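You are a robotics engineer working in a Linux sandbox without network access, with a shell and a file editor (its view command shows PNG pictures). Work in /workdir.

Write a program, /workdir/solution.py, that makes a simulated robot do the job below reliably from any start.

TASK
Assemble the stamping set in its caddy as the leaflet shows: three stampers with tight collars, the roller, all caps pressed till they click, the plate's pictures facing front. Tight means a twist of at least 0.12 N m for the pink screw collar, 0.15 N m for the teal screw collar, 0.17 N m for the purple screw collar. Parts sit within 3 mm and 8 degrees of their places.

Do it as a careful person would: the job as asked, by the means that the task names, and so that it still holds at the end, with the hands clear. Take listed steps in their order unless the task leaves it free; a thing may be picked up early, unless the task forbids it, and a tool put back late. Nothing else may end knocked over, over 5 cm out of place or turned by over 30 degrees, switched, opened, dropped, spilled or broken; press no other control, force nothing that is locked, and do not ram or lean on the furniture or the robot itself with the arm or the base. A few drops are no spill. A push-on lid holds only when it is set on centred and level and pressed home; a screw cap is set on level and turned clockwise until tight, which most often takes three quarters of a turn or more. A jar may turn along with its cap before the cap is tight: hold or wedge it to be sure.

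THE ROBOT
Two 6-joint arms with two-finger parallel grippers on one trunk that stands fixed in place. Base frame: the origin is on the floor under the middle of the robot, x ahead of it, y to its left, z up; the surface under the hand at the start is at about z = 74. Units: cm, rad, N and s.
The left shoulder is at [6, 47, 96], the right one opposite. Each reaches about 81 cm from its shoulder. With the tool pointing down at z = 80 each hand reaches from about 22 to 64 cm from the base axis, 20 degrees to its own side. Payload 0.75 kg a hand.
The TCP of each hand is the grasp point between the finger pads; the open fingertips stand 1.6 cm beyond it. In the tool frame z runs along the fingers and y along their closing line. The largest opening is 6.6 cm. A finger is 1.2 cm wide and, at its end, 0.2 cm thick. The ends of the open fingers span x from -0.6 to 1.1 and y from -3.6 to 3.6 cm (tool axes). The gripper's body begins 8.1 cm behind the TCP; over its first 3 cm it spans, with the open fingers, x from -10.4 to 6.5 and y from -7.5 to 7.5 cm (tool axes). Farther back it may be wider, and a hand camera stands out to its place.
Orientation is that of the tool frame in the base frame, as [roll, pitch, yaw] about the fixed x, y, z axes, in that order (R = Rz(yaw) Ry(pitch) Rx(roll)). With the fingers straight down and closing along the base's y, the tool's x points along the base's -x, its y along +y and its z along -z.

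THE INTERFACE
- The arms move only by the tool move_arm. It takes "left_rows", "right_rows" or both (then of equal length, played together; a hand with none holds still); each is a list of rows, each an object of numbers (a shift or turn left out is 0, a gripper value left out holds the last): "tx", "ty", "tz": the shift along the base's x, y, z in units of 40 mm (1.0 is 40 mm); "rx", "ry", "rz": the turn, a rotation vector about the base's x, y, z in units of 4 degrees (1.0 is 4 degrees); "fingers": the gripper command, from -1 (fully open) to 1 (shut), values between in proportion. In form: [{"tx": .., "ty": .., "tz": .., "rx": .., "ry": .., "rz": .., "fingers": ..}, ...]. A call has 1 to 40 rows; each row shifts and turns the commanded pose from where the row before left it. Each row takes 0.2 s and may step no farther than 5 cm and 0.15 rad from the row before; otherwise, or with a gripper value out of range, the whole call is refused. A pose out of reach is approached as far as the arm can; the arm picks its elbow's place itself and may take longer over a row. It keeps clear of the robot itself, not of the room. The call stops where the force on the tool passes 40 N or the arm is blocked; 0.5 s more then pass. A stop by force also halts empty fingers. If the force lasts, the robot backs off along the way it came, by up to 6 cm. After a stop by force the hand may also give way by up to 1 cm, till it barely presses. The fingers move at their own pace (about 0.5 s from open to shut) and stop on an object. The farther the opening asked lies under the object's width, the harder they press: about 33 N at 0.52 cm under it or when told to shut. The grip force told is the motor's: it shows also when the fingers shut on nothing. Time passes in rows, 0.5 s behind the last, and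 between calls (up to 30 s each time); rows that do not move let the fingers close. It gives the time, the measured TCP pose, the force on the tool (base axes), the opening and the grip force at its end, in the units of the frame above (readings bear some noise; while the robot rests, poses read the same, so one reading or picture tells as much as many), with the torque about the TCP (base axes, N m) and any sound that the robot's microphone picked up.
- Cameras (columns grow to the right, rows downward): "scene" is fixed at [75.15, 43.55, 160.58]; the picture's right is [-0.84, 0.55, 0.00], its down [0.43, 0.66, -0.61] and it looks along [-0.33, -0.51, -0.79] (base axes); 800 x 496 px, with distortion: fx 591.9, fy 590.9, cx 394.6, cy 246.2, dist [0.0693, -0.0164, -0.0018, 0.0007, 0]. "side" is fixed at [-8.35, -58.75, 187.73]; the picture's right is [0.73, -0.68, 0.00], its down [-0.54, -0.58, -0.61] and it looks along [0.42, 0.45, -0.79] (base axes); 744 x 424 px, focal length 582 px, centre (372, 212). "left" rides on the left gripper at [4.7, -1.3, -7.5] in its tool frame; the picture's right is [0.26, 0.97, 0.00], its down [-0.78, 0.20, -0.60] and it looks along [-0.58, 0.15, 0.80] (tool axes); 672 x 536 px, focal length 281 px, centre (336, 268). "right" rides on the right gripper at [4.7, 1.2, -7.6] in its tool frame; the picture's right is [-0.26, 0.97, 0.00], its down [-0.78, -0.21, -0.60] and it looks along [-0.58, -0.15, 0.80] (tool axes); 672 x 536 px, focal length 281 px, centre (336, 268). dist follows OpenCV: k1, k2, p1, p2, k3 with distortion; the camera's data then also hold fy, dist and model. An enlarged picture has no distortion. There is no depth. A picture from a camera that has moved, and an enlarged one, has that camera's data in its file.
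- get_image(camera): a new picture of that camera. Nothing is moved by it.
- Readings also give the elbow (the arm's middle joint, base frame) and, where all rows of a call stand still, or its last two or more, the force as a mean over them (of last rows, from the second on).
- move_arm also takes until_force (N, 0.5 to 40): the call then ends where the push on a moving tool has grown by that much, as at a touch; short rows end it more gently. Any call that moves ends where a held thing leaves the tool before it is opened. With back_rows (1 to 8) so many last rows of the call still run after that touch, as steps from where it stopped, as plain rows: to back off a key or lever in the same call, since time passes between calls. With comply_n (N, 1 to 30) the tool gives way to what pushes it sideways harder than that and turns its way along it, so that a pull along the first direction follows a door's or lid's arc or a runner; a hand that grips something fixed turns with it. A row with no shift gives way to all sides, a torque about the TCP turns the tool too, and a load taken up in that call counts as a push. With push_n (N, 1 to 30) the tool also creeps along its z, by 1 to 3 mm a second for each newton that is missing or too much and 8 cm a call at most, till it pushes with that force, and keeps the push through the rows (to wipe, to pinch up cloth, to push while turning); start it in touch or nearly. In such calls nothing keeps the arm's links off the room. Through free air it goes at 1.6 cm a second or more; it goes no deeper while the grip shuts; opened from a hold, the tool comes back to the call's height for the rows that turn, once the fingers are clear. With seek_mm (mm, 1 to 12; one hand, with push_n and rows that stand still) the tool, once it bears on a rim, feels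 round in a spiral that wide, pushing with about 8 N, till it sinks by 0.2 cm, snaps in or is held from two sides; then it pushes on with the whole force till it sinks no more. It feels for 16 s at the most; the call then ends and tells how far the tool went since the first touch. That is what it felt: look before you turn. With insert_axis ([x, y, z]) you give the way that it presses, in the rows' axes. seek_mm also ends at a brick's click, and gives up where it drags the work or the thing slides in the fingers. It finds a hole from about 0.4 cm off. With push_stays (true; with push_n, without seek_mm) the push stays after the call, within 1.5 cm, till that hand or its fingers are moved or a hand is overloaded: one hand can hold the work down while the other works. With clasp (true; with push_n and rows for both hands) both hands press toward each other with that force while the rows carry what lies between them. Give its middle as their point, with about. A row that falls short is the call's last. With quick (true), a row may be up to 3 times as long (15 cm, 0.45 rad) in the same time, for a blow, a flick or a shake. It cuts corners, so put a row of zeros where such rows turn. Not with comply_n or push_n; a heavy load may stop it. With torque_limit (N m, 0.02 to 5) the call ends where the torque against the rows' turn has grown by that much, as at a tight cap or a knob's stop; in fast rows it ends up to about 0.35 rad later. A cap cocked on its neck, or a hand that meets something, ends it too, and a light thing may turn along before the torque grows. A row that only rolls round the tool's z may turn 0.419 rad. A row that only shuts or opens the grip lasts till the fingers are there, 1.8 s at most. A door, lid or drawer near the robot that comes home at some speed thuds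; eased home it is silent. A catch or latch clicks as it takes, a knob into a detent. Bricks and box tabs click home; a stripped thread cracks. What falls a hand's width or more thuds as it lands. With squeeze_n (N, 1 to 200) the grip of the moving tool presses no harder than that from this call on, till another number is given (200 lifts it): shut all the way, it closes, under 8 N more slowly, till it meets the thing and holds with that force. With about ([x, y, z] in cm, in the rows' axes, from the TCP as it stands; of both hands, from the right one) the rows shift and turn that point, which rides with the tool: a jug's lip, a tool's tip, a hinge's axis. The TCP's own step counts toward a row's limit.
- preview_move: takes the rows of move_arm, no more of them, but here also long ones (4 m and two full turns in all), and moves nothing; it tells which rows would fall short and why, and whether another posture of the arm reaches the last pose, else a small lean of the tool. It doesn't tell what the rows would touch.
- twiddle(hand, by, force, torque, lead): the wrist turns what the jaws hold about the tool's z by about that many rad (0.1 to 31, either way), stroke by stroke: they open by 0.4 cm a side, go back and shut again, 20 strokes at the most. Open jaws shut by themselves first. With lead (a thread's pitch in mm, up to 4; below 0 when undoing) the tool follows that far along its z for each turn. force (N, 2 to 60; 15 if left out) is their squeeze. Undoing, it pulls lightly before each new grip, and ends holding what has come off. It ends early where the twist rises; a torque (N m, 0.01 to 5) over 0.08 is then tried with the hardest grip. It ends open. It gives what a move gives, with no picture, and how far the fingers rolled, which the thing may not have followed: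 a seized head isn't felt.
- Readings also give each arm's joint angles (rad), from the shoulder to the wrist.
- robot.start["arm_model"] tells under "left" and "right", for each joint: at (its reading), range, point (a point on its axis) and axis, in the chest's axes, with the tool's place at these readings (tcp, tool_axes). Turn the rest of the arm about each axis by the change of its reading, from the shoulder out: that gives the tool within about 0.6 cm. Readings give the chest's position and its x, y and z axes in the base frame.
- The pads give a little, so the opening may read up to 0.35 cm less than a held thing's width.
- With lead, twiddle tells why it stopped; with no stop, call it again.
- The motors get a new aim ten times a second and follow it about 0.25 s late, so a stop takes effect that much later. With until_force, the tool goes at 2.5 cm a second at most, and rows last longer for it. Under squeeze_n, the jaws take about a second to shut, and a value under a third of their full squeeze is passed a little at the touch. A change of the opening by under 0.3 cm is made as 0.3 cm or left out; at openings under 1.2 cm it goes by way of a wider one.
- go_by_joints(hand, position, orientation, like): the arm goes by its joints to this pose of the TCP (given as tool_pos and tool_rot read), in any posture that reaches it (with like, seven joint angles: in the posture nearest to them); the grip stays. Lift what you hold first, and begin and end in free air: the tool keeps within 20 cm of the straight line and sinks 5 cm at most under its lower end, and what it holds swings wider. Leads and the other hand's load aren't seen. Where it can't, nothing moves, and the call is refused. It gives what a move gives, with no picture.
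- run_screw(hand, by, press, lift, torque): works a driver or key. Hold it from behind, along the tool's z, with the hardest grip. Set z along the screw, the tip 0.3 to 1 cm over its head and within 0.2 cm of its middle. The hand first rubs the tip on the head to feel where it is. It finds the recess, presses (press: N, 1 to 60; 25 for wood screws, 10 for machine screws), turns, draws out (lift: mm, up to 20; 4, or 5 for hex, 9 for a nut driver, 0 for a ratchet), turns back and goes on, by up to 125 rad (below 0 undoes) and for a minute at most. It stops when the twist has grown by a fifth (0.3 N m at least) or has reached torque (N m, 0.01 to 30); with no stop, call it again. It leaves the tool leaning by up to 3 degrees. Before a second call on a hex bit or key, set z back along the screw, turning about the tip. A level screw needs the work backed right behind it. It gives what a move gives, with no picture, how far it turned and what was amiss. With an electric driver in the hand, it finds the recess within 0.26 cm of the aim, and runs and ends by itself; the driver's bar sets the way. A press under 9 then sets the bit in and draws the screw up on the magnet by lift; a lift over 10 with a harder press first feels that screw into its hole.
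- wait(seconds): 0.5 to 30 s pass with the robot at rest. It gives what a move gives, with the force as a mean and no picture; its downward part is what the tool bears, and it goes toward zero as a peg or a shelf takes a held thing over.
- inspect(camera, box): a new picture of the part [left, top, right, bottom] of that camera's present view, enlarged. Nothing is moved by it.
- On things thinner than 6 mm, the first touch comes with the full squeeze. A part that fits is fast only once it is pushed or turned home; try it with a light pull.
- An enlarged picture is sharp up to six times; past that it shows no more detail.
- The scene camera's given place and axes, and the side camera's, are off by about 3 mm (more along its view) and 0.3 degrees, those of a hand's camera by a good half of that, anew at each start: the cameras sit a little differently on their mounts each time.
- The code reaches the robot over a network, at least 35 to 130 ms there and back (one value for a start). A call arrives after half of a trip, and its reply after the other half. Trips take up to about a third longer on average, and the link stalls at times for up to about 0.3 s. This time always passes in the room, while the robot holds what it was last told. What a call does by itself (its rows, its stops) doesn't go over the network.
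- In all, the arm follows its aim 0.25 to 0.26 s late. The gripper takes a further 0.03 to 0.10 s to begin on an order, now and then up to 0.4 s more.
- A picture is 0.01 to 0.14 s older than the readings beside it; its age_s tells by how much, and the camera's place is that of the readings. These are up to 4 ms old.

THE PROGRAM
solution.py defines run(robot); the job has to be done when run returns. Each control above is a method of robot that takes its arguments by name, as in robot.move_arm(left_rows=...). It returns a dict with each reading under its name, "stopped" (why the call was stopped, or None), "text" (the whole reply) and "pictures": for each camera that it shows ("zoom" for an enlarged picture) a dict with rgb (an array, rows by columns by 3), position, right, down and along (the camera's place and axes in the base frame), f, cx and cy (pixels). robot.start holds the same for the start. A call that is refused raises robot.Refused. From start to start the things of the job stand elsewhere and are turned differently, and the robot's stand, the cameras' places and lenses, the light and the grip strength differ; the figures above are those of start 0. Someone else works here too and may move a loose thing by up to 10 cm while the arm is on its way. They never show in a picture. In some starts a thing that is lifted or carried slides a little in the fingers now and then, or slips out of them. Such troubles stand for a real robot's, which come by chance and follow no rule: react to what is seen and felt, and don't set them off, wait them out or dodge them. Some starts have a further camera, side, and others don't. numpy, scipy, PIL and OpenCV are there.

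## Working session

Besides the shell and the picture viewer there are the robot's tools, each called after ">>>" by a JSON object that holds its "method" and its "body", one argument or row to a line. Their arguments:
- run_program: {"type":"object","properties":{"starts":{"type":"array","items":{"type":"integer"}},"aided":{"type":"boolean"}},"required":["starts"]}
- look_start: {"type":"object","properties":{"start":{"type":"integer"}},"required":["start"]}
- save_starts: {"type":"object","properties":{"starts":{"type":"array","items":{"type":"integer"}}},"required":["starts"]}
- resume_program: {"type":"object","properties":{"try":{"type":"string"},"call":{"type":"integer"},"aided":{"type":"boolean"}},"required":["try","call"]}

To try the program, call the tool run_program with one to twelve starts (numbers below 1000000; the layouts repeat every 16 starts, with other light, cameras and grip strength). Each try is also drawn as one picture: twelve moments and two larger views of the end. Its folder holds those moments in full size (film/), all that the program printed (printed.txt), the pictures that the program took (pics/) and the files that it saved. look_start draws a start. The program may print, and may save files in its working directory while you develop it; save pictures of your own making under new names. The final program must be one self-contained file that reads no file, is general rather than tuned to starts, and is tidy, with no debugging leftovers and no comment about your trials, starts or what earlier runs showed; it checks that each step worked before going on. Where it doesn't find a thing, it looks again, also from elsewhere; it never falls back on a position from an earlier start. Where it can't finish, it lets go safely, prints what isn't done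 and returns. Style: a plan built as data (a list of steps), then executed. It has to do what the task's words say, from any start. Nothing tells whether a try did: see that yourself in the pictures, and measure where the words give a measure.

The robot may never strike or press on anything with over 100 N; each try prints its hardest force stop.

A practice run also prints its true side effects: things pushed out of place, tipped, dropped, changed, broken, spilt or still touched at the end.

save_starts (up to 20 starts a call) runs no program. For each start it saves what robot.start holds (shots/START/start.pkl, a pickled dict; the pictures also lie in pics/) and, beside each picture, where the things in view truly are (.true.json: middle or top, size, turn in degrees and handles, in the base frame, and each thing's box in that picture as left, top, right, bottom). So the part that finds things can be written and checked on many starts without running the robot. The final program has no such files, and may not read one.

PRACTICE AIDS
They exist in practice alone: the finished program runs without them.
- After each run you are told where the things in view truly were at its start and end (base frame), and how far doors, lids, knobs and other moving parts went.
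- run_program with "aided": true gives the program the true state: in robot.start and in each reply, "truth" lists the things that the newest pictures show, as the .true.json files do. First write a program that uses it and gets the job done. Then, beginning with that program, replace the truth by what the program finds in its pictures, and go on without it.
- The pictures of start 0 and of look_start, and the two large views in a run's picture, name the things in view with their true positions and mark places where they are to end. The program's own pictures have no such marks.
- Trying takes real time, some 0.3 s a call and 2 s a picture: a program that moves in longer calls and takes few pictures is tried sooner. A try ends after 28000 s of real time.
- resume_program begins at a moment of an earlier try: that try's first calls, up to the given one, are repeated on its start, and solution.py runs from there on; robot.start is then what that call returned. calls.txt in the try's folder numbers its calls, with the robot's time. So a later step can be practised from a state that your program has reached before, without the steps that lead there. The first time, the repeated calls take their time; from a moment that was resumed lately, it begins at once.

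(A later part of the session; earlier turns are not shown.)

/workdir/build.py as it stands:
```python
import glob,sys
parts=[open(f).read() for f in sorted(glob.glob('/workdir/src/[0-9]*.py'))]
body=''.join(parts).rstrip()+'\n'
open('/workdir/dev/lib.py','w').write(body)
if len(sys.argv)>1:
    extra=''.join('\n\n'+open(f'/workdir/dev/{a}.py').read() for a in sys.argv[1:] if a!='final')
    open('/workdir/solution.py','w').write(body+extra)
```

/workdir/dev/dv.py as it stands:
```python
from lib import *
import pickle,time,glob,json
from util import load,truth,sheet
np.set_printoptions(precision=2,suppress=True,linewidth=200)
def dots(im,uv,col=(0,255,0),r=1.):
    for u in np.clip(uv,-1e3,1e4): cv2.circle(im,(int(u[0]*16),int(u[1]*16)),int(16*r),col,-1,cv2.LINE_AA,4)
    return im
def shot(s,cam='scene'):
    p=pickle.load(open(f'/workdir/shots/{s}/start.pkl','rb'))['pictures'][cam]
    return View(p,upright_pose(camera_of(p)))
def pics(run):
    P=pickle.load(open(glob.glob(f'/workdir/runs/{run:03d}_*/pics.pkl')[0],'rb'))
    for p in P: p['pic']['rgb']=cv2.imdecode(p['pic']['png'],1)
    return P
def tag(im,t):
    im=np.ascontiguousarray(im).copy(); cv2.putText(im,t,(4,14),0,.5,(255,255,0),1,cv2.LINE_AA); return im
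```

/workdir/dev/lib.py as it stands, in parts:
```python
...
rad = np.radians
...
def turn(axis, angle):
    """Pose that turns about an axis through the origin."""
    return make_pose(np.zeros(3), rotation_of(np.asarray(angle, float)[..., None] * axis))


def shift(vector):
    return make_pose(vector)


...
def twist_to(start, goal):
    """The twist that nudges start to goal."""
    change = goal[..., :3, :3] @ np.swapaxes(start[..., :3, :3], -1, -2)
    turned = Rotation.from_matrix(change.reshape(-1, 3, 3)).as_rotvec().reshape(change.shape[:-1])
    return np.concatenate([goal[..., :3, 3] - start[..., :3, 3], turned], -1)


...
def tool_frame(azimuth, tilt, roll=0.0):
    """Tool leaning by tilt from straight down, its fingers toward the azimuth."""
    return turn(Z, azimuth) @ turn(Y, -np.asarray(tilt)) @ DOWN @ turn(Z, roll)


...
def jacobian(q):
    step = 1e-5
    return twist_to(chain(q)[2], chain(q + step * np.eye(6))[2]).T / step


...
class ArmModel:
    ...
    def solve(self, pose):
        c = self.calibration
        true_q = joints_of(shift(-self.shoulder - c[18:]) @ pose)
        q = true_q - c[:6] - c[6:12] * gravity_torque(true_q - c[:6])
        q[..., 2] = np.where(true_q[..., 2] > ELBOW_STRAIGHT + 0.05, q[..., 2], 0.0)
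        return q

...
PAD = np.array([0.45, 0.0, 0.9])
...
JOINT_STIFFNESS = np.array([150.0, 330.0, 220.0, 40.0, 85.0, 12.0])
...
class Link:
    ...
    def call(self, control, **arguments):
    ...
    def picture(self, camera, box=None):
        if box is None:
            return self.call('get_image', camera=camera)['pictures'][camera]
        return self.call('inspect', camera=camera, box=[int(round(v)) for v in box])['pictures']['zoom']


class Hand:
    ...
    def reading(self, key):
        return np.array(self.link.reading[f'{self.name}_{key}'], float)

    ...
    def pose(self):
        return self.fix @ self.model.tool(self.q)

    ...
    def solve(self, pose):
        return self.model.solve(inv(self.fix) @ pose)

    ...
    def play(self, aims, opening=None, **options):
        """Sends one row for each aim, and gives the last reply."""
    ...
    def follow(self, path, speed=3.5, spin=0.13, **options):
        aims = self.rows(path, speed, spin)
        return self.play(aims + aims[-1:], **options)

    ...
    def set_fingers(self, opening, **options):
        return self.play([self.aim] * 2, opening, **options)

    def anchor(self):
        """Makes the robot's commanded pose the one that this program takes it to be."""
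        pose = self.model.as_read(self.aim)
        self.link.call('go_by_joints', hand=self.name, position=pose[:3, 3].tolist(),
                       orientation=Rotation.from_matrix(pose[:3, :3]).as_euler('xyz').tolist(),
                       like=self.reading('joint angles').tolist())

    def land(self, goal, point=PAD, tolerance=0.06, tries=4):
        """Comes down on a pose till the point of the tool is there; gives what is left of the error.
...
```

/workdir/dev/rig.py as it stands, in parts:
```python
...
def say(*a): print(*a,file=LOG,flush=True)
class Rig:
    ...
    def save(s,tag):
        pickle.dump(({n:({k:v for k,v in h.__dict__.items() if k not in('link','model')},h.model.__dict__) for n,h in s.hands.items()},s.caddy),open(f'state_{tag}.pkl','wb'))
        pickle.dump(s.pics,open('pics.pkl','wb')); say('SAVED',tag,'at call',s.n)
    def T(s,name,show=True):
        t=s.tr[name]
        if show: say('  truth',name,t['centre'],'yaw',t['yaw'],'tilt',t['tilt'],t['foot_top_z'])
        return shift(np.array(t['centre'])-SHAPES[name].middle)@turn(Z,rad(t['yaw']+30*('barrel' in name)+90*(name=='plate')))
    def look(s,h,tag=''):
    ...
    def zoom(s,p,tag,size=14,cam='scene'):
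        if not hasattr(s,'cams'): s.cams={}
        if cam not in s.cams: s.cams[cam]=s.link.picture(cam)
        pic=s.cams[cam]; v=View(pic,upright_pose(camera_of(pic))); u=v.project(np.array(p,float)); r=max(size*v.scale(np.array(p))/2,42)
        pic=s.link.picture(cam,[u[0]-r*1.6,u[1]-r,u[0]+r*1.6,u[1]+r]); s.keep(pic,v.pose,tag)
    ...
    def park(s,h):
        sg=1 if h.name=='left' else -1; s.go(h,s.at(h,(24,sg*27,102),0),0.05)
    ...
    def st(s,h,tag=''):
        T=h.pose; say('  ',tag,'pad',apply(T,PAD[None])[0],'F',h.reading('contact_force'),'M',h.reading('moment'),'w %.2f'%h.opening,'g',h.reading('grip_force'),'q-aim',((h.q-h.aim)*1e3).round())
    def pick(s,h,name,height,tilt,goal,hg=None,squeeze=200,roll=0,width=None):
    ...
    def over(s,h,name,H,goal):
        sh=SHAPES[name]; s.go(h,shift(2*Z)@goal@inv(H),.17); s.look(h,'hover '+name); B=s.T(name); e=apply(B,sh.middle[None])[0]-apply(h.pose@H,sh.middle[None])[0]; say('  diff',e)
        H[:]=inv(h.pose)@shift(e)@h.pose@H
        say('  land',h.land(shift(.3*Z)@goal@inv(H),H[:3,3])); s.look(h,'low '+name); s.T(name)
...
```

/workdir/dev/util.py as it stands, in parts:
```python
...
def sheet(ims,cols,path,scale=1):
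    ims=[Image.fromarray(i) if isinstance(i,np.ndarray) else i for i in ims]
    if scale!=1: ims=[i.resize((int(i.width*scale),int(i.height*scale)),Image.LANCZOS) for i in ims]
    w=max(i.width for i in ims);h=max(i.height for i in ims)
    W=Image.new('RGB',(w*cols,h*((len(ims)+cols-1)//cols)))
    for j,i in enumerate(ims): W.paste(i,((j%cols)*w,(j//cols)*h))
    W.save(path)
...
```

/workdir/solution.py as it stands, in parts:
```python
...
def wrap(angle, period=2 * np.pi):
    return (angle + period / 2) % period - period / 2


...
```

View /workdir/start0/pics/000_scene.png

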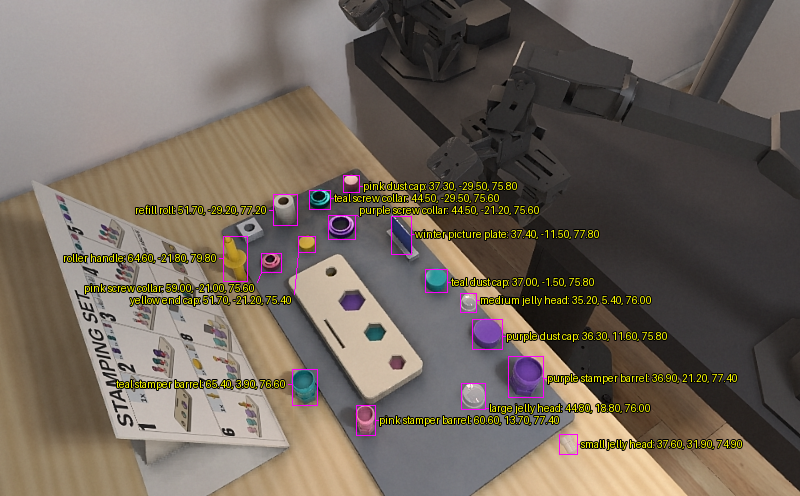

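```bash
cd /workdir && head -40 runs/012_start1/log.txt; cat runs/012_start1/calls.txt | sed -n '100,112p' | cut -c1-200; ls runs/012_start1
```

```text
PICK purple barrel call 74
  truth purple barrel [32.3, 16.6, 77.4] yaw -25.0 tilt 0 [74.8, 80.0]
   closed pad [32.29 16.43 78.94] F [-1.  -0.2  2.4] M [ 0.15 -0.06  0.08] w 4.06 g 33.2 q-aim [ -9.  75.   7.  78. -53. -90.]
  truth purple barrel [32.3, 16.6, 77.4] yaw -25.0 tilt 0 [74.8, 80.0]
  truth purple barrel [31.6, 17.2, 81.3] yaw -26.0 tilt 2 [78.6, 83.9]
  expect [31.68 17.17 81.35] w 4.06
  truth purple barrel [45.5, -5.8, 83.0] yaw -94.0 tilt 2 [80.3, 85.7]
  diff [-0.18 -0.   -0.01]
  land [ 0.   -0.02 -0.03]
  truth purple barrel [46.6, -5.3, 80.1] yaw -90.0 tilt 0 [77.5, 82.7]
   cmd -0.30 foot [ 0.09 -0.03 -0.22] F [ 0.1 -0.4  2.6]
   cmd -0.80 foot [ 0.17 -0.12 -0.44] F [ 1.2 -2.1  5. ]
   cmd -1.30 foot [ 0.15 -0.18 -0.48] F [-5.5  5.8  8.3]
   cmd -1.70 foot [ 0.19 -0.3  -0.5 ] F [-8.5  9.5 12.1]
   cmd -2.10 foot [ 0.35 -0.54 -0.46] F [-8.2 10.5  8.8]
   cmd -2.50 foot [ 0.21 -0.36 -1.56] F [-3.1  4.1  7.9]
  truth purple barrel [46.8, -5.5, 78.3] yaw -90.0 tilt 2 [75.5, 81.0]
   push 5 foot [ 0.2  -0.39 -1.55] F [-8.1 11.4  9. ]
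   push 10 foot [ 0.2  -0.37 -1.57] F [ 1.7 -1.7 12.4]
   push 15 foot [ 0.14 -0.3  -1.64] F [ 5.1 -6.5 18.2]
  truth purple barrel [46.8, -5.4, 78.2] yaw -90.0 tilt 1 [75.6, 80.8]
  truth purple barrel [46.8, -5.5, 78.2] yaw -90.0 tilt 0 [75.6, 80.8]
SAVED purple_barrel at call 111
PICK purple jelly call 111
  truth purple jelly [45.7, 22.1, 76.0] yaw -113.0 tilt 0 [74.8, 77.3]
look left pre purple jelly None [0. 0. 0.] [0. 0. 0.]
look left at purple jelly None [0. 0. 0.] [0. 0. 0.]
   closed pad [46.02 22.04 76.58] F [-4.9  6.   2.7] M [-0.18 -0.1  -0.15] w 3.02 g 9.9 q-aim [ -9.  67.   6.  62. -41. -76.]
look left closed purple jelly None [0. 0. 0.] [0. 0. 0.]
  truth purple jelly [45.8, 22.0, 76.0] yaw -112.0 tilt 0 [74.8, 77.3]
look left lifted purple jelly None [0. 0. 0.] [0. 0. 0.]
  truth purple jelly [45.6, 22.1, 80.0] yaw -112.0 tilt 1 [78.8, 81.3]
  expect [45.65 22.04 80.01] w 3.02
  truth purple jelly [46.4, -5.5, 84.7] yaw 165.0 tilt 2 [83.4, 86.0]
  diff [ 0.05 -0.01 -0.02]
  land [-0.01  0.03  0.04]
  truth purple jelly [46.6, -5.3, 82.4] yaw 168.0 tilt 0 [81.1, 83.6]
   cmd -0.20 foot [-0.02  0.   -0.02] F [-3.   3.8  5.2]
   cmd -0.50 foot [ 0.06 -0.05 -0.08] F [-2.1  2.2  5.2]
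   cmd -0.80 foot [ 0.14 -0.11 -0.2 ] F [-4.4  6.4  6.4]
100 145.3 s get_image
101 146.6 s move_arm
102 147.8 s move_arm
103 149.0 s move_arm
104 149.1 s get_image
105 150.1 s move_arm
106 151.1 s move_arm
107 152.3 s move_arm
108 153.9 s move_arm
109 153.9 s get_image
110 154.1 s get_image
111 154.1 s inspect
112 154.3 s get_image
calls.txt
film
film.png
log.txt
pics
pics.pkl
printed.txt
solution.py
state_collar.pkl
state_collar_on.pkl
state_purple_barrel.pkl
state_purple_jelly.pkl
```

```bash
cd /workdir && cat >> dev/rig.py <<'EOF'
    def seek(s,h,name,H,goal,push=6,mm=4,rows=2):
        r=h.play([h.aim]*rows,push_n=push,seek_mm=mm,insert_axis=[0,0,-1]); t0=r['time']
        say('   seek: foot',(h.pose@H)[:3,3]-goal[:3,3],'F',h.reading('contact_force'),'t',t0,{k:v for k,v in r.items() if not k.startswith(('left_','right_','chest','truth','text','pict','time','arm_'))}); s.look(h,'sought '+name); s.T(name)
    def resync(s,h):
        h.aim=h.q-h.lag; h.anchor()
EOF
cat > dev/m4.py <<'EOF'
def run(robot):
    s=Rig(robot,'/workdir/runs/012_start1/state_purple_barrel.pkl'); L,R=s.hands['left'],s.hands['right']; s.n=111
    s.link.picture('scene'); B=s.T('purple barrel'); top=shift(np.r_[B[:2,3],B[2,3]+5.2])
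    n='purple jelly'; H=s.pick(L,n,2.0,28,top,squeeze=12); s.over(L,n,H,top); s.seek(L,n,H,top,6,4); s.T('purple barrel')
    L.set_fingers(L.opening+1.4,squeeze_n=200); s.st(L,'opened'); L.play([L.aim]*2); s.st(L,'still'); L.follow([L.aim+np.linalg.solve(jacobian(L.q),np.r_[-5*L.pose[:3,2],0,0,0])]); s.st(L,'back'); s.resync(L); s.st(L,'resynced')
    s.look(L,'after jelly'); s.T(n); s.zoom(top[:3,3],'after jelly',10,'side'); s.park(L); s.save('jelly')
    B=s.T('purple barrel'); top=shift(np.r_[B[:2,3],B[2,3]+5.2])
    n='purple collar'; H=s.pick(R,n,.85,0,top); g=shift(.6*Z)@top; s.over(R,n,H,g); s.save('collar_over'); s.seek(R,n,H,top,6,4); s.zoom(top[:3,3],'collar set',10,'side'); s.save('collar_on')
    for i in range(4):
        r=s.link.call('twiddle',hand='right',by=2.4,force=20,torque=.2,lead=2); s.st(R,'tw'); s.look(R,'twiddled'); s.T(n); s.T('purple barrel')
    s.zoom(top[:3,3],'after collar',10,'side'); s.save('collar')
EOF
python build.py rig m4
```

```text
(no output)
```

>>> {"method": "resume_program", "body": {
  "try": "012_start1",
  "call": 111,
  "aided": true
}}

```text
start 1: the program ran to its end; ended at 368 s after 61 calls; force stops 0; side effects: set barrel large is still touched; set collar large is still touched; picture: runs/014_start1/film.png
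truly, at the start (base frame, cm): pink stamper barrel middle [57.1, 6.2, 77.4], turned 66.0 degrees; small jelly head middle [42.3, 31.3, 74.9], turned -90.0 degrees; teal stamper barrel middle [57.4, 29.4, 77.4], turned -80.0 degrees; medium jelly head middle [34.9, 28.2, 76.0], turned 126.0 degrees; purple stamper barrel middle [32.3, 16.6, 77.4], turned -25.0 degrees; large jelly head middle [45.7, 22.1, 76.0], turned -113.0 degrees; roller handle middle [60.4, -21.8, 79.8], turned 87.0 degrees; refill roll middle [46.9, -31.3, 77.2], turned -90.0 degrees; winter picture plate middle [32.4, -11.5, 77.8], turned -90.0 degrees; pink screw collar middle [54.0, -21.0, 75.6], turned -90.0 degrees; pink dust cap middle [32.3, -29.5, 75.8], turned -90.0 degrees; teal screw collar middle [39.5, -29.5, 75.6], turned -90.0 degrees; teal dust cap middle [31.1, -0.9, 75.8], turned -142.0 degrees; purple screw collar middle [39.5, -21.2, 75.6], turned -90.0 degrees; purple dust cap middle [31.9, 8.2, 75.8], turned 38.0 degrees; yellow end cap middle [46.7, -21.2, 75.4], turned -90.0 degrees
truly, at the end (base frame, cm): pink stamper barrel middle [57.2, 6.2, 77.4], turned 65.0 degrees; small jelly head middle [42.3, 31.3, 74.9], turned -90.0 degrees; teal stamper barrel middle [57.5, 29.4, 77.4], turned -80.0 degrees; medium jelly head middle [35.0, 28.2, 76.0], turned 126.0 degrees; purple stamper barrel middle [46.8, -5.4, 78.2], turned -91.0 degrees; large jelly head middle [46.9, -5.4, 81.2], turned 167.0 degrees; roller handle middle [60.4, -21.8, 79.8], turned 87.0 degrees; refill roll middle [47.0, -31.3, 77.2], turned -90.0 degrees; winter picture plate middle [32.3, -11.5, 77.8], turned -90.0 degrees; pink screw collar middle [54.1, -21.0, 75.6], turned -90.0 degrees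; pink dust cap middle [32.4, -29.5, 75.8], turned -90.0 degrees; teal screw collar middle [39.6, -29.5, 75.6], turned -90.0 degrees; teal dust cap middle [31.2, -0.9, 75.8], turned -142.0 degrees; purple screw collar middle [46.8, -5.4, 81.4], turned 176.0 degrees; purple dust cap middle [32.0, 8.2, 75.8], turned 38.0 degrees; yellow end cap middle [46.8, -21.2, 75.4], turned -90.0 degrees
```

```bash
cd /workdir && cat runs/014_start1/log.txt | cut -c1-420; cd dev && python -c "
from dv import *
P=pics(14); ims=[tag(cv2.resize(p['pic']['rgb'],(504,402)),p['tag']) for p in P if p['tag'] in('low purple jelly','sought purple jelly','after jelly','collar set','low purple collar','sought purple collar','after collar')]
sheet(ims,4,'../tmp/a.png')"
```

```text
  truth purple barrel [46.8, -5.5, 78.2] yaw -90.0 tilt 0 [75.6, 80.8]
PICK purple jelly call 112
  truth purple jelly [45.7, 22.1, 76.0] yaw -113.0 tilt 0 [74.8, 77.3]
look left pre purple jelly None [0. 0. 0.] [0. 0. 0.]
look left at purple jelly None [0. 0. 0.] [0. 0. 0.]
   closed pad [46.02 21.94 76.66] F [-4.1  3.1  3.1] M [-0.15 -0.06 -0.13] w 3.02 g 10.1 q-aim [ -8.  67.   6.  60. -46. -70.]
look left closed purple jelly None [0. 0. 0.] [0. 0. 0.]
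  truth purple jelly [45.8, 21.9, 76.0] yaw -113.0 tilt 0 [74.8, 77.3]
look left lifted purple jelly None [0. 0. 0.] [0. 0. 0.]
  truth purple jelly [45.4, 22.1, 80.0] yaw -113.0 tilt 1 [78.7, 81.3]
  expect [45.44 22.08 80.  ] w 3.02
  truth purple jelly [46.2, -5.8, 84.4] yaw 164.0 tilt 1 [83.2, 85.7]
  diff [-0.   -0.1  -0.07]
  land [0.01 0.   0.09]
  truth purple jelly [46.9, -5.5, 82.4] yaw 167.0 tilt 0 [81.1, 83.6]
   #132 move_arm stopped: stopped in row 2 (left hand): it sank and bears again, or is held from two sides; the commanded pose is now the measured one | the left tool went since the first touch: [-0.23, 0.13, -0.67]
   seek: foot [ 0.03 -0.09 -0.96] F [ 8.  -8.4  1.5] t 193.6 {'stopped': 'stopped in row 2 (left hand): it sank and bears again, or is held from two sides; the commanded pose is now the measured one', "left joints allow a turn about the tool's z of": [2.967, -2.967], 'the left tool went since the first touch': [-0.23, 0.13, -0.67], 'stops so far': '2, the hardest at 47 N', 'stopped in row 2 (left hand)': 'it sank and
  truth purple jelly [46.8, -5.5, 81.2] yaw 168.0 tilt 1 [80.0, 82.5]
  truth purple barrel [46.8, -5.5, 78.2] yaw -90.0 tilt 0 [75.6, 80.8]
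   opened pad [46.76 -5.73 81.91] F [ 1.5 -2.1  0.5] M [ 0.02 -0.06  0.02] w 4.45 g 0.0 q-aim [ -1.  35.  39. -14. -72.  15.]
   still pad [46.76 -5.73 81.91] F [ 1.6 -1.8  0.6] M [ 0.09 -0.02 -0.04] w 4.45 g 0.0 q-aim [ -1.  35.  39. -14. -72.  15.]
   back pad [44.89 -3.33 84.75] F [ 10.9 -14.3  -2.8] M [ 0.21  0.15 -0.03] w 4.45 g 0.0 q-aim [ -2.  56.  39. -15. -73.  15.]
   resynced pad [44.51 -2.73 84.85] F [-1.1  0.3 -5.7] M [-0.22 -0.07 -0.02] w 4.45 g 0.1 q-aim [-2. 35. 21. -2. -9.  2.]
  truth purple jelly [46.8, -5.5, 81.2] yaw 168.0 tilt 0 [80.0, 82.5]
SAVED jelly at call 141
  truth purple barrel [46.8, -5.5, 78.2] yaw -90.0 tilt 0 [75.6, 80.8]
PICK purple collar call 141
  truth purple collar [39.5, -21.2, 75.6] yaw -90.0 tilt 0 [74.8, 76.4]
   closed pad [ 39.32 -20.96  75.52] F [1.3 1.2 8.5] M [0.02 0.4  0.03] w 4.73 g 33.0 q-aim [ 6.  8. -0. -4.  4.  1.]
  truth purple collar [39.3, -21.0, 75.8] yaw -89.0 tilt 1 [74.9, 76.6]
  truth purple collar [38.7, -21.4, 79.4] yaw -89.0 tilt 2 [78.5, 80.3]
  expect [ 38.52 -21.42  79.4 ] w 4.73
look right hover purple collar 0.75 148 [-0.21 -0.06 -0.16] [-0.01  0.17  0.03]
  truth purple collar [46.4, -5.6, 83.7] yaw -81.0 tilt 1 [82.9, 84.6]
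  diff [ 0.07  0.   -0.09]
  land [0.06 0.14 0.49]
  truth purple collar [46.9, -5.4, 83.1] yaw -81.0 tilt 2 [82.2, 84.0]
SAVED collar_over at call 160
   #161 move_arm stopped: None | the right tool went since the first touch: [0.08, 0.11, -0.77]
   seek: foot [ 0.11  0.29 -0.38] F [-15.  -14.9   9.3] t 244.9 {'stopped': None, "right joints allow a turn about the tool's z of": [2.967, -3.142], 'the right tool went since the first touch': [0.08, 0.11, -0.77], 'stops so far': '2, the hardest at 47 N'}
  truth purple collar [46.9, -5.3, 81.4] yaw -76.0 tilt 3 [80.5, 82.4]
SAVED collar_on at call 163
   #164 twiddle stopped: the twist at the wrist rose to the torque asked for | fingers rolled: 0.995 / strokes: 2
   tw pad [47.12 -5.77 77.98] F [ 9.8  8.7 -0.7] M [-0.1   0.18 -0.02] w 6.55 g 0.0 q-aim [ -23.   59.   71.   12.  -84. 1884.]
look right twiddled 0.60 121 [-0.25 -0.02  0.01] [-0.03  0.01  0.05]
  truth purple collar [46.8, -5.4, 81.4] yaw -138.0 tilt 0 [80.6, 82.2]
  truth purple barrel [46.8, -5.4, 78.2] yaw -90.0 tilt 0 [75.6, 80.8]
   #166 twiddle stopped: the arm has no room for the strokes | fingers rolled: 0.768 / strokes: 5
   tw pad [46.69 -5.4  78.08] F [2.1 4.  0.1] M [-0.04 -0.03  0.07] w 4.03 g 19.8 q-aim [ -14.   47.   90.   29.  -86. 2983.]
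  truth purple collar [47.0, -5.5, 81.4] yaw 179.0 tilt 2 [80.5, 82.3]
  truth purple barrel [46.9, -5.4, 78.3] yaw -90.0 tilt 2 [75.6, 80.9]
   #168 twiddle stopped: the arm has no room for the strokes | fingers rolled: 0.052 / strokes: 3
   tw pad [46.57 -5.29 78.06] F [-7.1 -6.1  0.5] M [ 0.02 -0.2   0.03] w 4.06 g 19.5 q-aim [ -13.   43.   97.   29.  -94. 2766.]
  truth purple collar [46.8, -5.3, 81.3] yaw 178.0 tilt 0 [80.5, 82.2]
  truth purple barrel [46.8, -5.3, 78.2] yaw -90.0 tilt 0 [75.6, 80.8]
   #170 twiddle stopped: the arm has no room for the strokes | fingers rolled: 0.052 / strokes: 3
   tw pad [46.63 -5.33 77.84] F [9.  9.4 0.2] M [-0.24  0.02  0.06] w 4.23 g 19.1 q-aim [ -18.   37.  119.   44. -115. 2984.]
  truth purple collar [46.8, -5.4, 81.4] yaw 176.0 tilt 1 [80.5, 82.2]
  truth purple barrel [46.8, -5.4, 78.2] yaw -91.0 tilt 1 [75.6, 80.9]
SAVED collar at call 172
```

View /workdir/tmp/a.png

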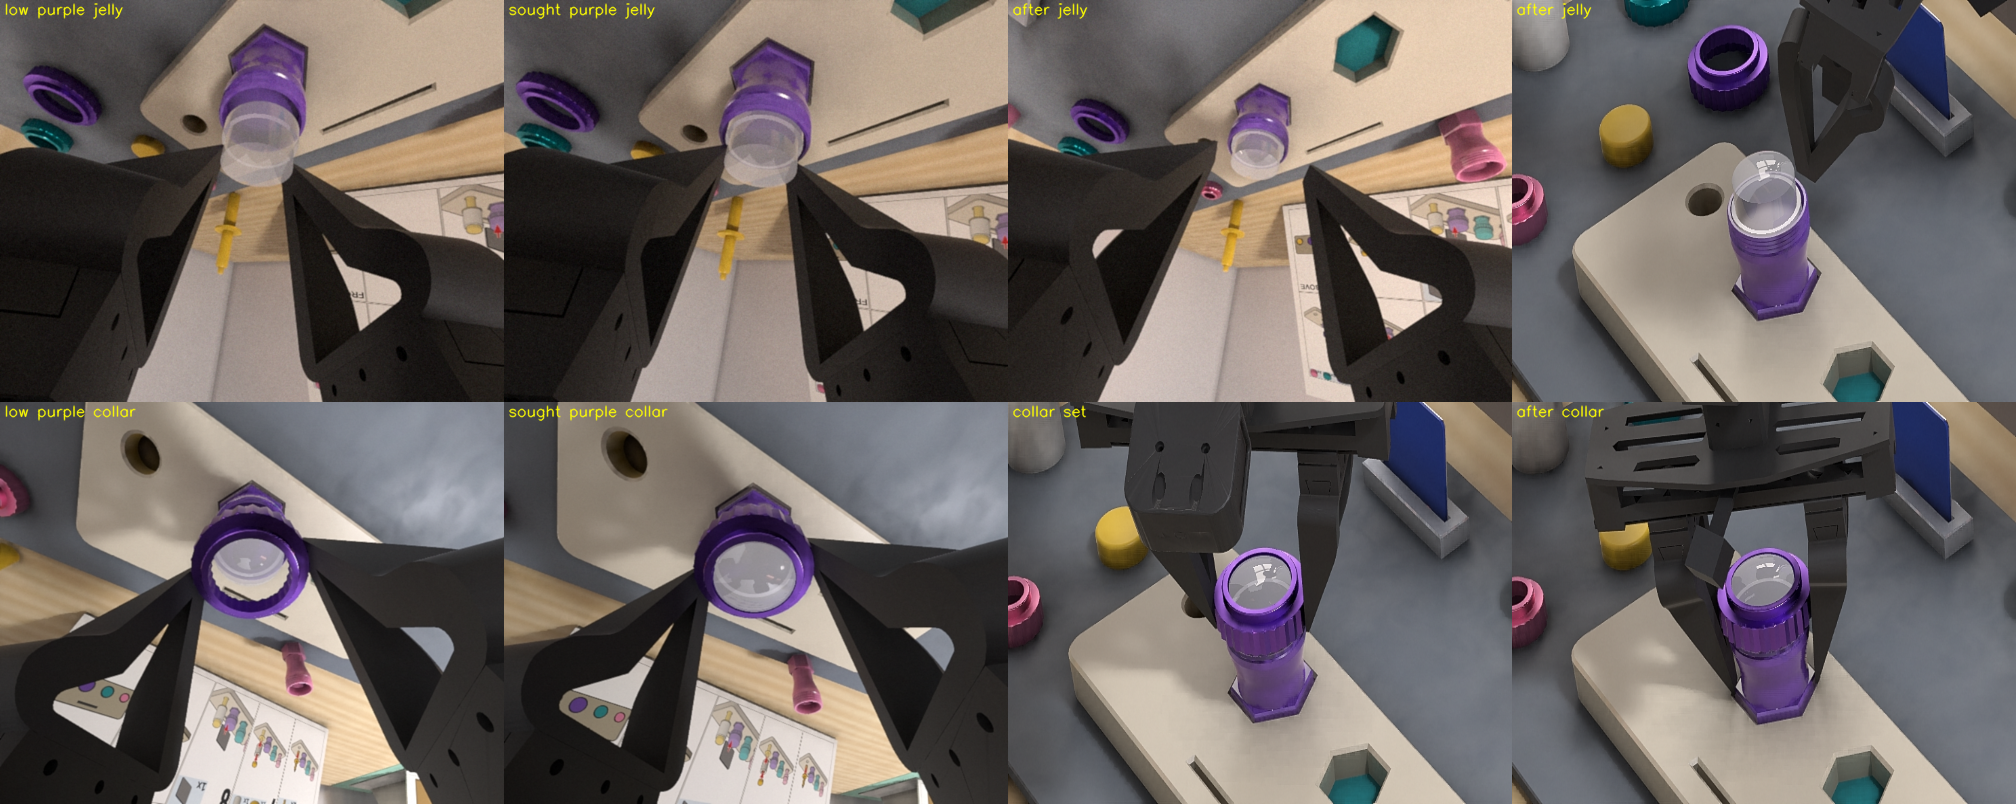

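```bash
cd /workdir && cat >> dev/rig.py <<'EOF'
    def stroke(s,h,name,centre,az,tilt,height,half,squeeze,width,pitch=.25,push=0,grip=True,steps=1):
        def P(a,dz=0): return shift(centre+(height+dz)*Z)@tool_frame(az+a,rad(tilt))@shift(-PAD)
        if grip:
            e=h.land(P(half),tries=2,tolerance=.12); say('   land',e); h.set_fingers(0,squeeze_n=squeeze); s.st(h,'grip')
        A=np.linspace(half,-half,steps*12+1); T0=h.pose
        for k in range(steps):
            path=[]
            for a in A[12*k+1:12*k+13]:
                q=h.solve(shift(centre+(a-half)*pitch/6.28*Z)@turn(Z,a-half)@shift(-centre)@T0); path.append(q-h.lag+jacobian(q)[:3].T@(-push*Z)/100/JOINT_STIFFNESS)
            r=h.follow(path,2.0,.1); s.st(h,'turn'); say('       Mz %.3f'%(h.reading('moment')@h.pose[:3,2]),'yaw %.1f'%np.degrees(twist_to(T0,h.pose)[5]))
            if r['stopped']: break
        s.link.picture(h.name); s.T(name); s.T(name.split()[0]+' barrel')
        h.follow([h.q-h.lag]); h.set_fingers(width+1.2,squeeze_n=200)
        h.follow([h.solve(P(a,1.0))-h.lag for a in A[::-1]],3,.13)
EOF
sed -i 's/,{k:v for k,v in r.items() if not k.startswith((.left_.*arm_.))})/)/' dev/rig.py && grep -n "seek: foot" dev/rig.py | cut -c1-200
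cat > dev/m5.py <<'EOF'
def run(robot):
    s=Rig(robot,'/workdir/runs/014_start1/state_jelly.pkl'); L,R=s.hands['left'],s.hands['right']; s.n=141
    s.link.picture('scene'); B=s.T('purple barrel'); top=shift(np.r_[B[:2,3],B[2,3]+5.2])
    n='purple collar'; H=s.pick(R,n,.85,22,top); g=shift(.6*Z)@top; s.over(R,n,H,g); s.save('collar_over'); s.seek(R,n,H,top,5,3); s.resync(R); s.st(R,'resync'); s.look(R,'resync'); s.T(n); s.save('collar_on')
    az=s.az(R,top[:3,3]); c=(R.pose@H)[:3,3]
    s.stroke(R,n,c,az,22,.85,rad(25),33,4.8,grip=False,push=3)
    for i in range(8):
        c=s.T(n,False)[:3,3]; s.stroke(R,n,c,az,22,.7,rad(45),12,4.8,steps=2,push=2); s.save('s%d'%i)
    s.zoom(top[:3,3],'after collar',10,'side'); s.save('collar')
EOF
python build.py rig m5
```

```text
92:        say('   seek: foot',(h.pose@H)[:3,3]-goal[:3,3],'F',h.reading('contact_force'),'t',t0); s.look(h,'sought '+name); s.T(name)
```

>>> {"method": "resume_program", "body": {
  "try": "014_start1",
  "call": 141,
  "aided": true
}}

```text
start 1: the program ran to its end; ended at 354 s after 94 calls; force stops 0; side effects: none; picture: runs/015_start1/film.png
truly, at the start (base frame, cm): pink stamper barrel middle [57.1, 6.2, 77.4], turned 66.0 degrees; small jelly head middle [42.3, 31.3, 74.9], turned -90.0 degrees; teal stamper barrel middle [57.4, 29.4, 77.4], turned -80.0 degrees; medium jelly head middle [34.9, 28.2, 76.0], turned 126.0 degrees; purple stamper barrel middle [32.3, 16.6, 77.4], turned -25.0 degrees; large jelly head middle [45.7, 22.1, 76.0], turned -113.0 degrees; roller handle middle [60.4, -21.8, 79.8], turned 87.0 degrees; refill roll middle [46.9, -31.3, 77.2], turned -90.0 degrees; winter picture plate middle [32.4, -11.5, 77.8], turned -90.0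 degrees; pink screw collar middle [54.0, -21.0, 75.6], turned -90.0 degrees; pink dust cap middle [32.3, -29.5, 75.8], turned -90.0 degrees; teal screw collar middle [39.5, -29.5, 75.6], turned -90.0 degrees; teal dust cap middle [31.1, -0.9, 75.8], turned -142.0 degrees; purple screw collar middle [39.5, -21.2, 75.6], turned -90.0 degrees; purple dust cap middle [31.9, 8.2, 75.8], turned 38.0 degrees; yellow end cap middle [46.7, -21.2, 75.4], turned -90.0 degrees
truly, at the end (base frame, cm): pink stamper barrel middle [57.1, 6.2, 77.4], turned 65.0 degrees; small jelly head middle [42.3, 31.3, 74.9], turned -90.0 degrees; teal stamper barrel middle [57.4, 29.4, 77.4], turned -80.0 degrees; medium jelly head middle [34.9, 28.2, 76.0], turned 126.0 degrees; purple stamper barrel middle [46.7, -5.4, 78.2], turned -89.0 degrees; large jelly head middle [46.8, -5.5, 81.2], turned 168.0 degrees; roller handle middle [60.4, -21.8, 79.8], turned 87.0 degrees; refill roll middle [46.9, -31.3, 77.2], turned -90.0 degrees; winter picture plate middle [32.5, -11.5, 77.8], turned -90.0 degrees; pink screw collar middle [54.0, -21.0, 75.6], turned -90.0 degrees; teal screw collar middle [39.5, -29.5, 75.6], turned -90.0 degrees; teal dust cap middle [31.1, -0.9, 75.8], turned -142.0 degrees; purple screw collar middle [46.7, -5.4, 81.0], turned -177.0 degrees; purple dust cap middle [31.9, 8.2, 75.8], turned 38.0 degrees; yellow end cap middle [46.7, -21.2, 75.4], turned -90.0 degrees; stamping caddy middle [48.6, -2.1, 75.9], turned -90.0 degrees
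```

```bash
cd /workdir && cat runs/015_start1/log.txt | cut -c1-220
```

```text
  truth purple barrel [46.8, -5.5, 78.2] yaw -90.0 tilt 0 [75.6, 80.8]
PICK purple collar call 142
  truth purple collar [39.5, -21.2, 75.6] yaw -90.0 tilt 0 [74.8, 76.4]
look right pre purple collar 0.71 231 [-0.23  0.12  0.04] [ 0.12 -0.17  0.1 ]
   closed pad [ 39.49 -21.22  75.7 ] F [-3.9 -3.2  7.7] M [-0.16 -0.09  0.03] w 4.76 g 32.9 q-aim [ 2.  2. 11. -7. -5.  4.]
  truth purple collar [39.5, -21.2, 75.6] yaw -90.0 tilt 0 [74.8, 76.4]
  truth purple collar [39.0, -21.4, 79.4] yaw -90.0 tilt 2 [78.5, 80.3]
  expect [ 38.98 -21.29  79.39] w 4.76
  truth purple collar [46.3, -5.8, 83.7] yaw -142.0 tilt 2 [82.9, 84.6]
  diff [ 0.12 -0.1  -0.03]
  land [ 0.05 -0.01  0.04]
  truth purple collar [46.8, -5.5, 82.6] yaw -142.0 tilt 1 [81.7, 83.4]
SAVED collar_over at call 158
   #159 move_arm stopped: stopped in row 2 (right hand): it sank and bears again, or is held from two sides; the commanded pose is now the measured one | the right tool went since the first touch: [0.02, 0.1, -0.55]
   seek: foot [ 0.34  0.14 -0.36] F [-1.7 -1.4  1.4] t 224.2
  truth purple collar [46.9, -5.3, 81.5] yaw -141.0 tilt 3 [80.5, 82.4]
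   resync pad [47.01 -5.24 81.41] F [-0.3  0.6  6.8] M [-0.3   0.09  0.03] w 4.76 g 31.9 q-aim [-0.  6.  0. -1.  6. -4.]
  truth purple collar [47.0, -5.2, 81.5] yaw -141.0 tilt 3 [80.5, 82.4]
SAVED collar_on at call 162
   turn pad [47.06 -5.37 81.35] F [ -9.6 -11.9  10.4] M [-0.07 -0.01  0.15] w 4.73 g 32.2 q-aim [ -4.  -7.  10.  -4.   1. -24.]
       Mz -0.165 yaw -49.0
  truth purple collar [47.0, -5.4, 81.4] yaw 171.0 tilt 3 [80.5, 82.4]
  truth purple barrel [46.9, -5.4, 78.3] yaw -91.0 tilt 3 [75.6, 81.0]
   land [-0.15  0.05  0.06]
   grip pad [46.65 -5.5  81.19] F [2.4 1.9 3.6] M [-0.15  0.14  0.08] w 4.82 g 9.7 q-aim [-4.  4. 11. -5. -5. -1.]
   turn pad [46.62 -5.53 80.39] F [7.5 7.3 4. ] M [0.05 0.23 0.01] w 4.68 g 9.7 q-aim [-4. 18. -6. -0.  2. -1.]
       Mz 0.064 yaw -45.2
   turn pad [46.14 -5.43 80.44] F [-5.2 -8.4  0.4] M [ 0.25 -0.15  0.16] w 4.68 g 9.3 q-aim [ 1.  4. 15. -2. -8.  0.]
       Mz -0.058 yaw -89.8
  truth purple collar [46.3, -5.5, 81.5] yaw 91.0 tilt 5 [80.4, 82.5]
  truth purple barrel [46.6, -5.5, 78.4] yaw -90.0 tilt 5 [75.6, 81.1]
SAVED s0 at call 176
   land [ 0.04 -0.06  0.08]
   grip pad [46.7  -5.63 80.91] F [-5.5 -5.   0.5] M [ 0.14 -0.19 -0.02] w 4.70 g 9.9 q-aim [-3.  7.  9. -4.  2. -3.]
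   turn pad [46.71 -5.52 80.58] F [6.3 4.2 7.8] M [-0.12  0.2   0.02] w 4.68 g 9.8 q-aim [ -7.   7.  -3.  12.   1. -19.]
       Mz 0.007 yaw -44.9
   turn pad [46.46 -5.43 80.57] F [-4.9 -7.7  4.9] M [ 0.26 -0.06  0.11] w 4.68 g 9.3 q-aim [-3. -2. 13. -0. -8. -4.]
       Mz -0.008 yaw -90.0
  truth purple collar [46.6, -5.4, 81.3] yaw 1.0 tilt 1 [80.4, 82.2]
  truth purple barrel [46.7, -5.4, 78.2] yaw -92.0 tilt 1 [75.6, 80.9]
SAVED s1 at call 184
   land [ 0.06  0.04 -0.19]
   grip pad [46.75 -5.38 80.98] F [-5.7 -5.   3.7] M [ 0.03 -0.1  -0.02] w 4.70 g 9.9 q-aim [-4.  9.  1. -2.  3.  3.]
   turn pad [46.85 -5.37 80.84] F [6.2 5.5 6.8] M [-0.02  0.17  0.04] w 4.70 g 9.4 q-aim [-5. 10. -9.  2.  3. -5.]
       Mz 0.004 yaw -44.9
   turn pad [46.47 -5.45 80.91] F [-4.1 -6.6  4.5] M [ 0.35 -0.07  0.07] w 4.70 g 9.6 q-aim [ -2.  -4.  14.  -3. -10.   0.]
       Mz 0.065 yaw -89.7
  truth purple collar [46.4, -5.5, 81.3] yaw -89.0 tilt 3 [80.4, 82.3]
  truth purple barrel [46.6, -5.5, 78.3] yaw -91.0 tilt 4 [75.6, 81.0]
SAVED s2 at call 192
   land [-0.03  0.04  0.15]
   grip pad [46.72 -5.41 80.92] F [ 1.  -0.1  2.2] M [ 0.05 -0.1   0.03] w 4.70 g 9.4 q-aim [-2. 11.  2. -5.  1. -1.]
   turn pad [46.77 -5.39 80.76] F [-0.9 -0.7  5.5] M [ 0.23 -0.11 -0.01] w 4.70 g 10.4 q-aim [-4.  4. -2.  3. -1. -7.]
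       Mz 0.037 yaw -45.1
   turn pad [46.68 -5.41 80.74] F [-2.4 -5.2  3.6] M [ 0.38 -0.09  0.05] w 4.70 g 9.9 q-aim [-5. -3.  7.  4. -6. -9.]
       Mz 0.089 yaw -89.9
  truth purple collar [46.6, -5.5, 81.2] yaw -179.0 tilt 1 [80.4, 82.0]
  truth purple barrel [46.7, -5.5, 78.2] yaw -92.0 tilt 1 [75.6, 80.9]
SAVED s3 at call 200
   land [0.14 0.15 0.12]
   grip pad [46.81 -5.24 81.18] F [-5.5 -5.4  3. ] M [ 0.01 -0.2  -0.01] w 4.70 g 9.6 q-aim [-4. 10. -4. -5.  6.  4.]
   turn pad [46.9  -5.28 81.07] F [8.1 6.5 5.7] M [-0.04  0.19  0.03] w 4.70 g 10.1 q-aim [ -7.   8.  -7.  11.   2. -16.]
       Mz 0.014 yaw -44.6
   turn pad [46.67 -5.43 81.08] F [-4.9 -7.   3.8] M [ 0.32 -0.11  0.07] w 4.70 g 10.1 q-aim [-4.  1.  4.  0. -4. -6.]
       Mz 0.053 yaw -89.5
  truth purple collar [46.5, -5.5, 81.2] yaw 91.0 tilt 2 [80.3, 82.1]
  truth purple barrel [46.6, -5.5, 78.3] yaw -92.0 tilt 2 [75.6, 81.0]
SAVED s4 at call 209
   land [-0.08  0.01  0.18]
   grip pad [46.7  -5.39 81.04] F [4.5 3.  4.4] M [-0.21  0.18  0.15] w 4.73 g 9.4 q-aim [-5.  7. -0. -2.  4.  0.]
   turn pad [46.82 -5.36 80.79] F [3.3 3.1 5.9] M [0.06 0.06 0.02] w 4.70 g 10.2 q-aim [ -7.   8.  -9.   8.   6. -13.]
       Mz 0.013 yaw -44.7
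   turn pad [46.65 -5.44 80.75] F [-3.8 -7.4  3.6] M [ 0.26 -0.15  0.13] w 4.70 g 9.7 q-aim [-7. -2.  9.  3. -8. -5.]
       Mz -0.026 yaw -89.8
  truth purple collar [46.6, -5.5, 81.1] yaw 1.0 tilt 1 [80.3, 82.0]
  truth purple barrel [46.7, -5.5, 78.2] yaw -92.0 tilt 1 [75.6, 80.9]
SAVED s5 at call 217
   land [0.08 0.   0.02]
   grip pad [46.65 -5.43 80.8 ] F [ 0.1 -1.2  3.7] M [-0.1   0.07  0.06] w 4.70 g 9.8 q-aim [-3.  6.  4. -5.  3. -1.]
   turn pad [46.78 -5.39 80.47] F [4.4 3.5 7.1] M [-0.04  0.12  0.02] w 4.70 g 9.7 q-aim [ -8.  10. -11.   6.   5. -11.]
       Mz 0.003 yaw -45.0
   turn pad [46.59 -5.43 80.49] F [-5.3 -7.4  3.6] M [ 0.24 -0.14  0.11] w 4.68 g 10.0 q-aim [ -8.   1.   4.   3.  -3. -10.]
       Mz -0.016 yaw -89.8
  truth purple collar [46.6, -5.5, 81.1] yaw -89.0 tilt 2 [80.2, 82.0]
  truth purple barrel [46.6, -5.5, 78.2] yaw -92.0 tilt 2 [75.6, 80.9]
SAVED s6 at call 225
   land [0.03 0.08 0.05]
   grip pad [46.65 -5.46 80.55] F [-6.  -5.   1.9] M [ 0.08 -0.19 -0.02] w 4.73 g 10.0 q-aim [-4. 11. -2. -7.  7.  4.]
   turn pad [46.74 -5.42 80.29] F [7.2 5.5 6.2] M [ 0.    0.13 -0.03] w 4.68 g 10.1 q-aim [-6.  7. -9. -0.  0. -3.]
       Mz 0.063 yaw -45.0
   turn pad [46.53 -5.46 80.32] F [-3.1 -6.4  3. ] M [ 0.35 -0.13  0.11] w 4.68 g 9.6 q-aim [-6. -3.  7.  2. -8. -1.]
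       Mz 0.022 yaw -90.0
  truth purple collar [46.5, -5.5, 81.0] yaw -179.0 tilt 2 [80.1, 81.9]
  truth purple barrel [46.6, -5.5, 78.3] yaw -92.0 tilt 2 [75.6, 80.9]
SAVED s7 at call 233
SAVED collar at call 235
```

```bash
cd /workdir && ls -l --time-style=full-iso runs/007_*/film.png runs/007_*/solution.py | cut -c30-; cat > dev/m6.py <<'EOF'
def run(robot):
    s=Rig(robot,'/workdir/runs/015_start1/state_s7.pkl'); L,R=s.hands['left'],s.hands['right']; s.n=233
    n='purple collar'; s.link.picture('scene'); B=s.T('purple barrel'); az=s.az(R,B[:3,3]); h=R; sq=[10,16,24,200,200]; k=0
    for i in range(12):
        c=s.T(n,False)[:3,3]; y0=s.tr[n]['yaw']; half=rad(45)
        def P(a,dz=0): return shift(c+(.75+dz)*Z)@tool_frame(az+a,rad(22))@shift(-PAD)
        h.land(P(half),tries=2,tolerance=.12); h.set_fingers(0,squeeze_n=sq[k]); T0=h.pose; out=[]
        for a in np.linspace(0,-2*half,7)[1:]:
            q=h.solve(shift(c)@turn(Z,a)@shift(-c)@T0); r=h.follow([q-h.lag],2,.1); out.append('%.2f/%d'%(h.reading('moment')@h.pose[:3,2],(h.q-h.aim)[5]*1e3))
        s.link.picture(h.name); d=wrap(y0-s.tr[n]['yaw'],360); say('sq',sq[k],'g',h.reading('grip_force'),'turned',d,s.tr[n]['foot_top_z'],s.tr[n]['centre'],s.tr['purple barrel']['yaw'],*out)
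        h.follow([h.q-h.lag]); h.set_fingers(6,squeeze_n=200); h.follow([h.solve(P(a,1.0))-h.lag for a in np.linspace(-half,half,9)],3,.13); s.save('t%d'%i)
        if d<70:
            k+=1
            if k==len(sq): break
EOF
python build.py rig m6
```

```text
607 1970-01-01 00:00:00.000000000 +0000 runs/007_start10/film.png
965 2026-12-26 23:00:28.449059074 +0000 runs/007_start10/solution.py
828 1970-01-01 00:00:00.000000000 +0000 runs/007_start11/film.png
965 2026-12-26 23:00:28.960391994 +0000 runs/007_start11/solution.py
981 1970-01-01 00:00:00.000000000 +0000 runs/007_start15/film.png
965 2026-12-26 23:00:28.195975719 +0000 runs/007_start15/solution.py
648 1970-01-01 00:00:00.000000000 +0000 runs/007_start6/film.png
965 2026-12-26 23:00:27.953480904 +0000 runs/007_start6/solution.py
```

>>> {"method": "resume_program", "body": {
  "try": "015_start1",
  "call": 233,
  "aided": true
}}

```text
start 1: the program ran to its end; ended at 512 s after 101 calls; force stops 0; side effects: none; picture: runs/016_start1/film.png
truly, at the start (base frame, cm): pink stamper barrel middle [57.1, 6.2, 77.4], turned 66.0 degrees; small jelly head middle [42.3, 31.3, 74.9], turned -90.0 degrees; teal stamper barrel middle [57.4, 29.4, 77.4], turned -80.0 degrees; medium jelly head middle [34.9, 28.2, 76.0], turned 126.0 degrees; purple stamper barrel middle [32.3, 16.6, 77.4], turned -25.0 degrees; large jelly head middle [45.7, 22.1, 76.0], turned -113.0 degrees; roller handle middle [60.4, -21.8, 79.8], turned 87.0 degrees; refill roll middle [46.9, -31.3, 77.2], turned -90.0 degrees; winter picture plate middle [32.4, -11.5, 77.8], turned -90.0 degrees; pink screw collar middle [54.0, -21.0, 75.6], turned -90.0 degrees; pink dust cap middle [32.3, -29.5, 75.8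], turned -90.0 degrees; teal screw collar middle [39.5, -29.5, 75.6], turned -90.0 degrees; teal dust cap middle [31.1, -0.9, 75.8], turned -142.0 degrees; purple screw collar middle [39.5, -21.2, 75.6], turned -90.0 degrees; purple dust cap middle [31.9, 8.2, 75.8], turned 38.0 degrees; yellow end cap middle [46.7, -21.2, 75.4], turned -90.0 degrees
truly, at the end (base frame, cm): pink stamper barrel middle [57.1, 6.1, 77.4], turned 65.0 degrees; small jelly head middle [42.3, 31.3, 74.9], turned -90.0 degrees; teal stamper barrel middle [57.4, 29.3, 77.4], turned -80.0 degrees; medium jelly head middle [34.9, 28.1, 76.0], turned 126.0 degrees; purple stamper barrel middle [36.7, -2.5, 77.0], turned 11.0 degrees; large jelly head middle [37.0, -5.5, 77.2], turned 1.0 degrees; roller handle middle [60.4, -21.8, 79.8], turned 87.0 degrees; refill roll middle [46.9, -31.4, 77.2], turned -90.0 degrees; winter picture plate middle [32.5, -11.6, 77.8], turned -90.0 degrees; pink screw collar middle [54.0, -21.1, 75.6], turned -90.0 degrees; pink dust cap middle [32.3, -29.6, 75.8], turned -90.0 degrees; teal screw collar middle [39.5, -29.6, 75.6], turned -90.0 degrees; teal dust cap middle [31.1, -1.0, 75.8], turned -142.0 degrees; purple screw collar middle [37.0, -5.1, 77.2], turned 6.0 degrees; purple dust cap middle [31.9, 8.1, 75.8], turned 38.0 degrees; yellow end cap middle [46.7, -21.3, 75.4], turned -90.0 degrees
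```

```bash
cd /workdir && cat runs/016_start1/log.txt | cut -c1-220
```

```text
  truth purple barrel [46.7, -5.4, 78.2] yaw -89.0 tilt 0 [75.6, 80.8]
sq 10 g 9.1 turned 92.0 [80.1, 82.0] [46.4, -5.5, 81.0] -91.0 0.00/-12 -0.07/-4 -0.00/0 0.01/-14 0.03/-5 0.06/-4
SAVED t0 at call 246
sq 10 g 8.8 turned 92.0 [80.0, 81.9] [46.5, -5.5, 81.0] -91.0 0.02/-9 0.07/-8 0.04/-4 0.07/-2 0.05/-3 0.04/3
SAVED t1 at call 259
sq 10 g 9.1 turned 90.0 [80.0, 81.8] [46.5, -5.5, 80.9] -92.0 0.00/-11 0.02/-14 0.05/-9 0.03/-12 0.07/-5 0.04/-5
SAVED t2 at call 272
sq 10 g 10.6 turned 50.0 [80.0, 81.6] [46.7, -5.4, 80.8] -93.0 0.04/-3 -0.01/-13 -0.19/-22 -0.18/-21 -0.01/-10 -0.18/-26
SAVED t3 at call 284
sq 16 g 14.3 turned 9.0 [79.8, 82.3] [44.8, -6.3, 81.0] -94.0 -0.06/2 -0.37/-48 -0.22/-36 -0.15/-21 -0.14/-20 -0.04/-10
SAVED t4 at call 296
sq 24 g 17.2 turned 4.0 [79.7, 82.5] [43.2, -7.0, 81.1] -97.0 -0.42/-45 -0.29/-30 -0.21/-31 -0.33/-49 -0.10/-16 0.07/0
SAVED t5 at call 308
   #315 move_arm stopped: stopped in row 4 (right hand): the held thing left the tool; the commanded pose is now the measured one | 
sq 200 g 26.3 turned 5.0 [78.9, 83.1] [41.2, -8.7, 81.0] -97.0 -0.59/-64 -0.55/-60 -0.16/-25 -0.06/5 0.06/3 0.00/2
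SAVED t6 at call 321
sq 200 g 24.9 turned -152.0 [74.2, 80.4] [37.8, -5.1, 77.3] 9.0 0.04/-10 0.05/-17 0.08/1 0.05/4 0.10/-4 0.07/-5
SAVED t7 at call 334
```

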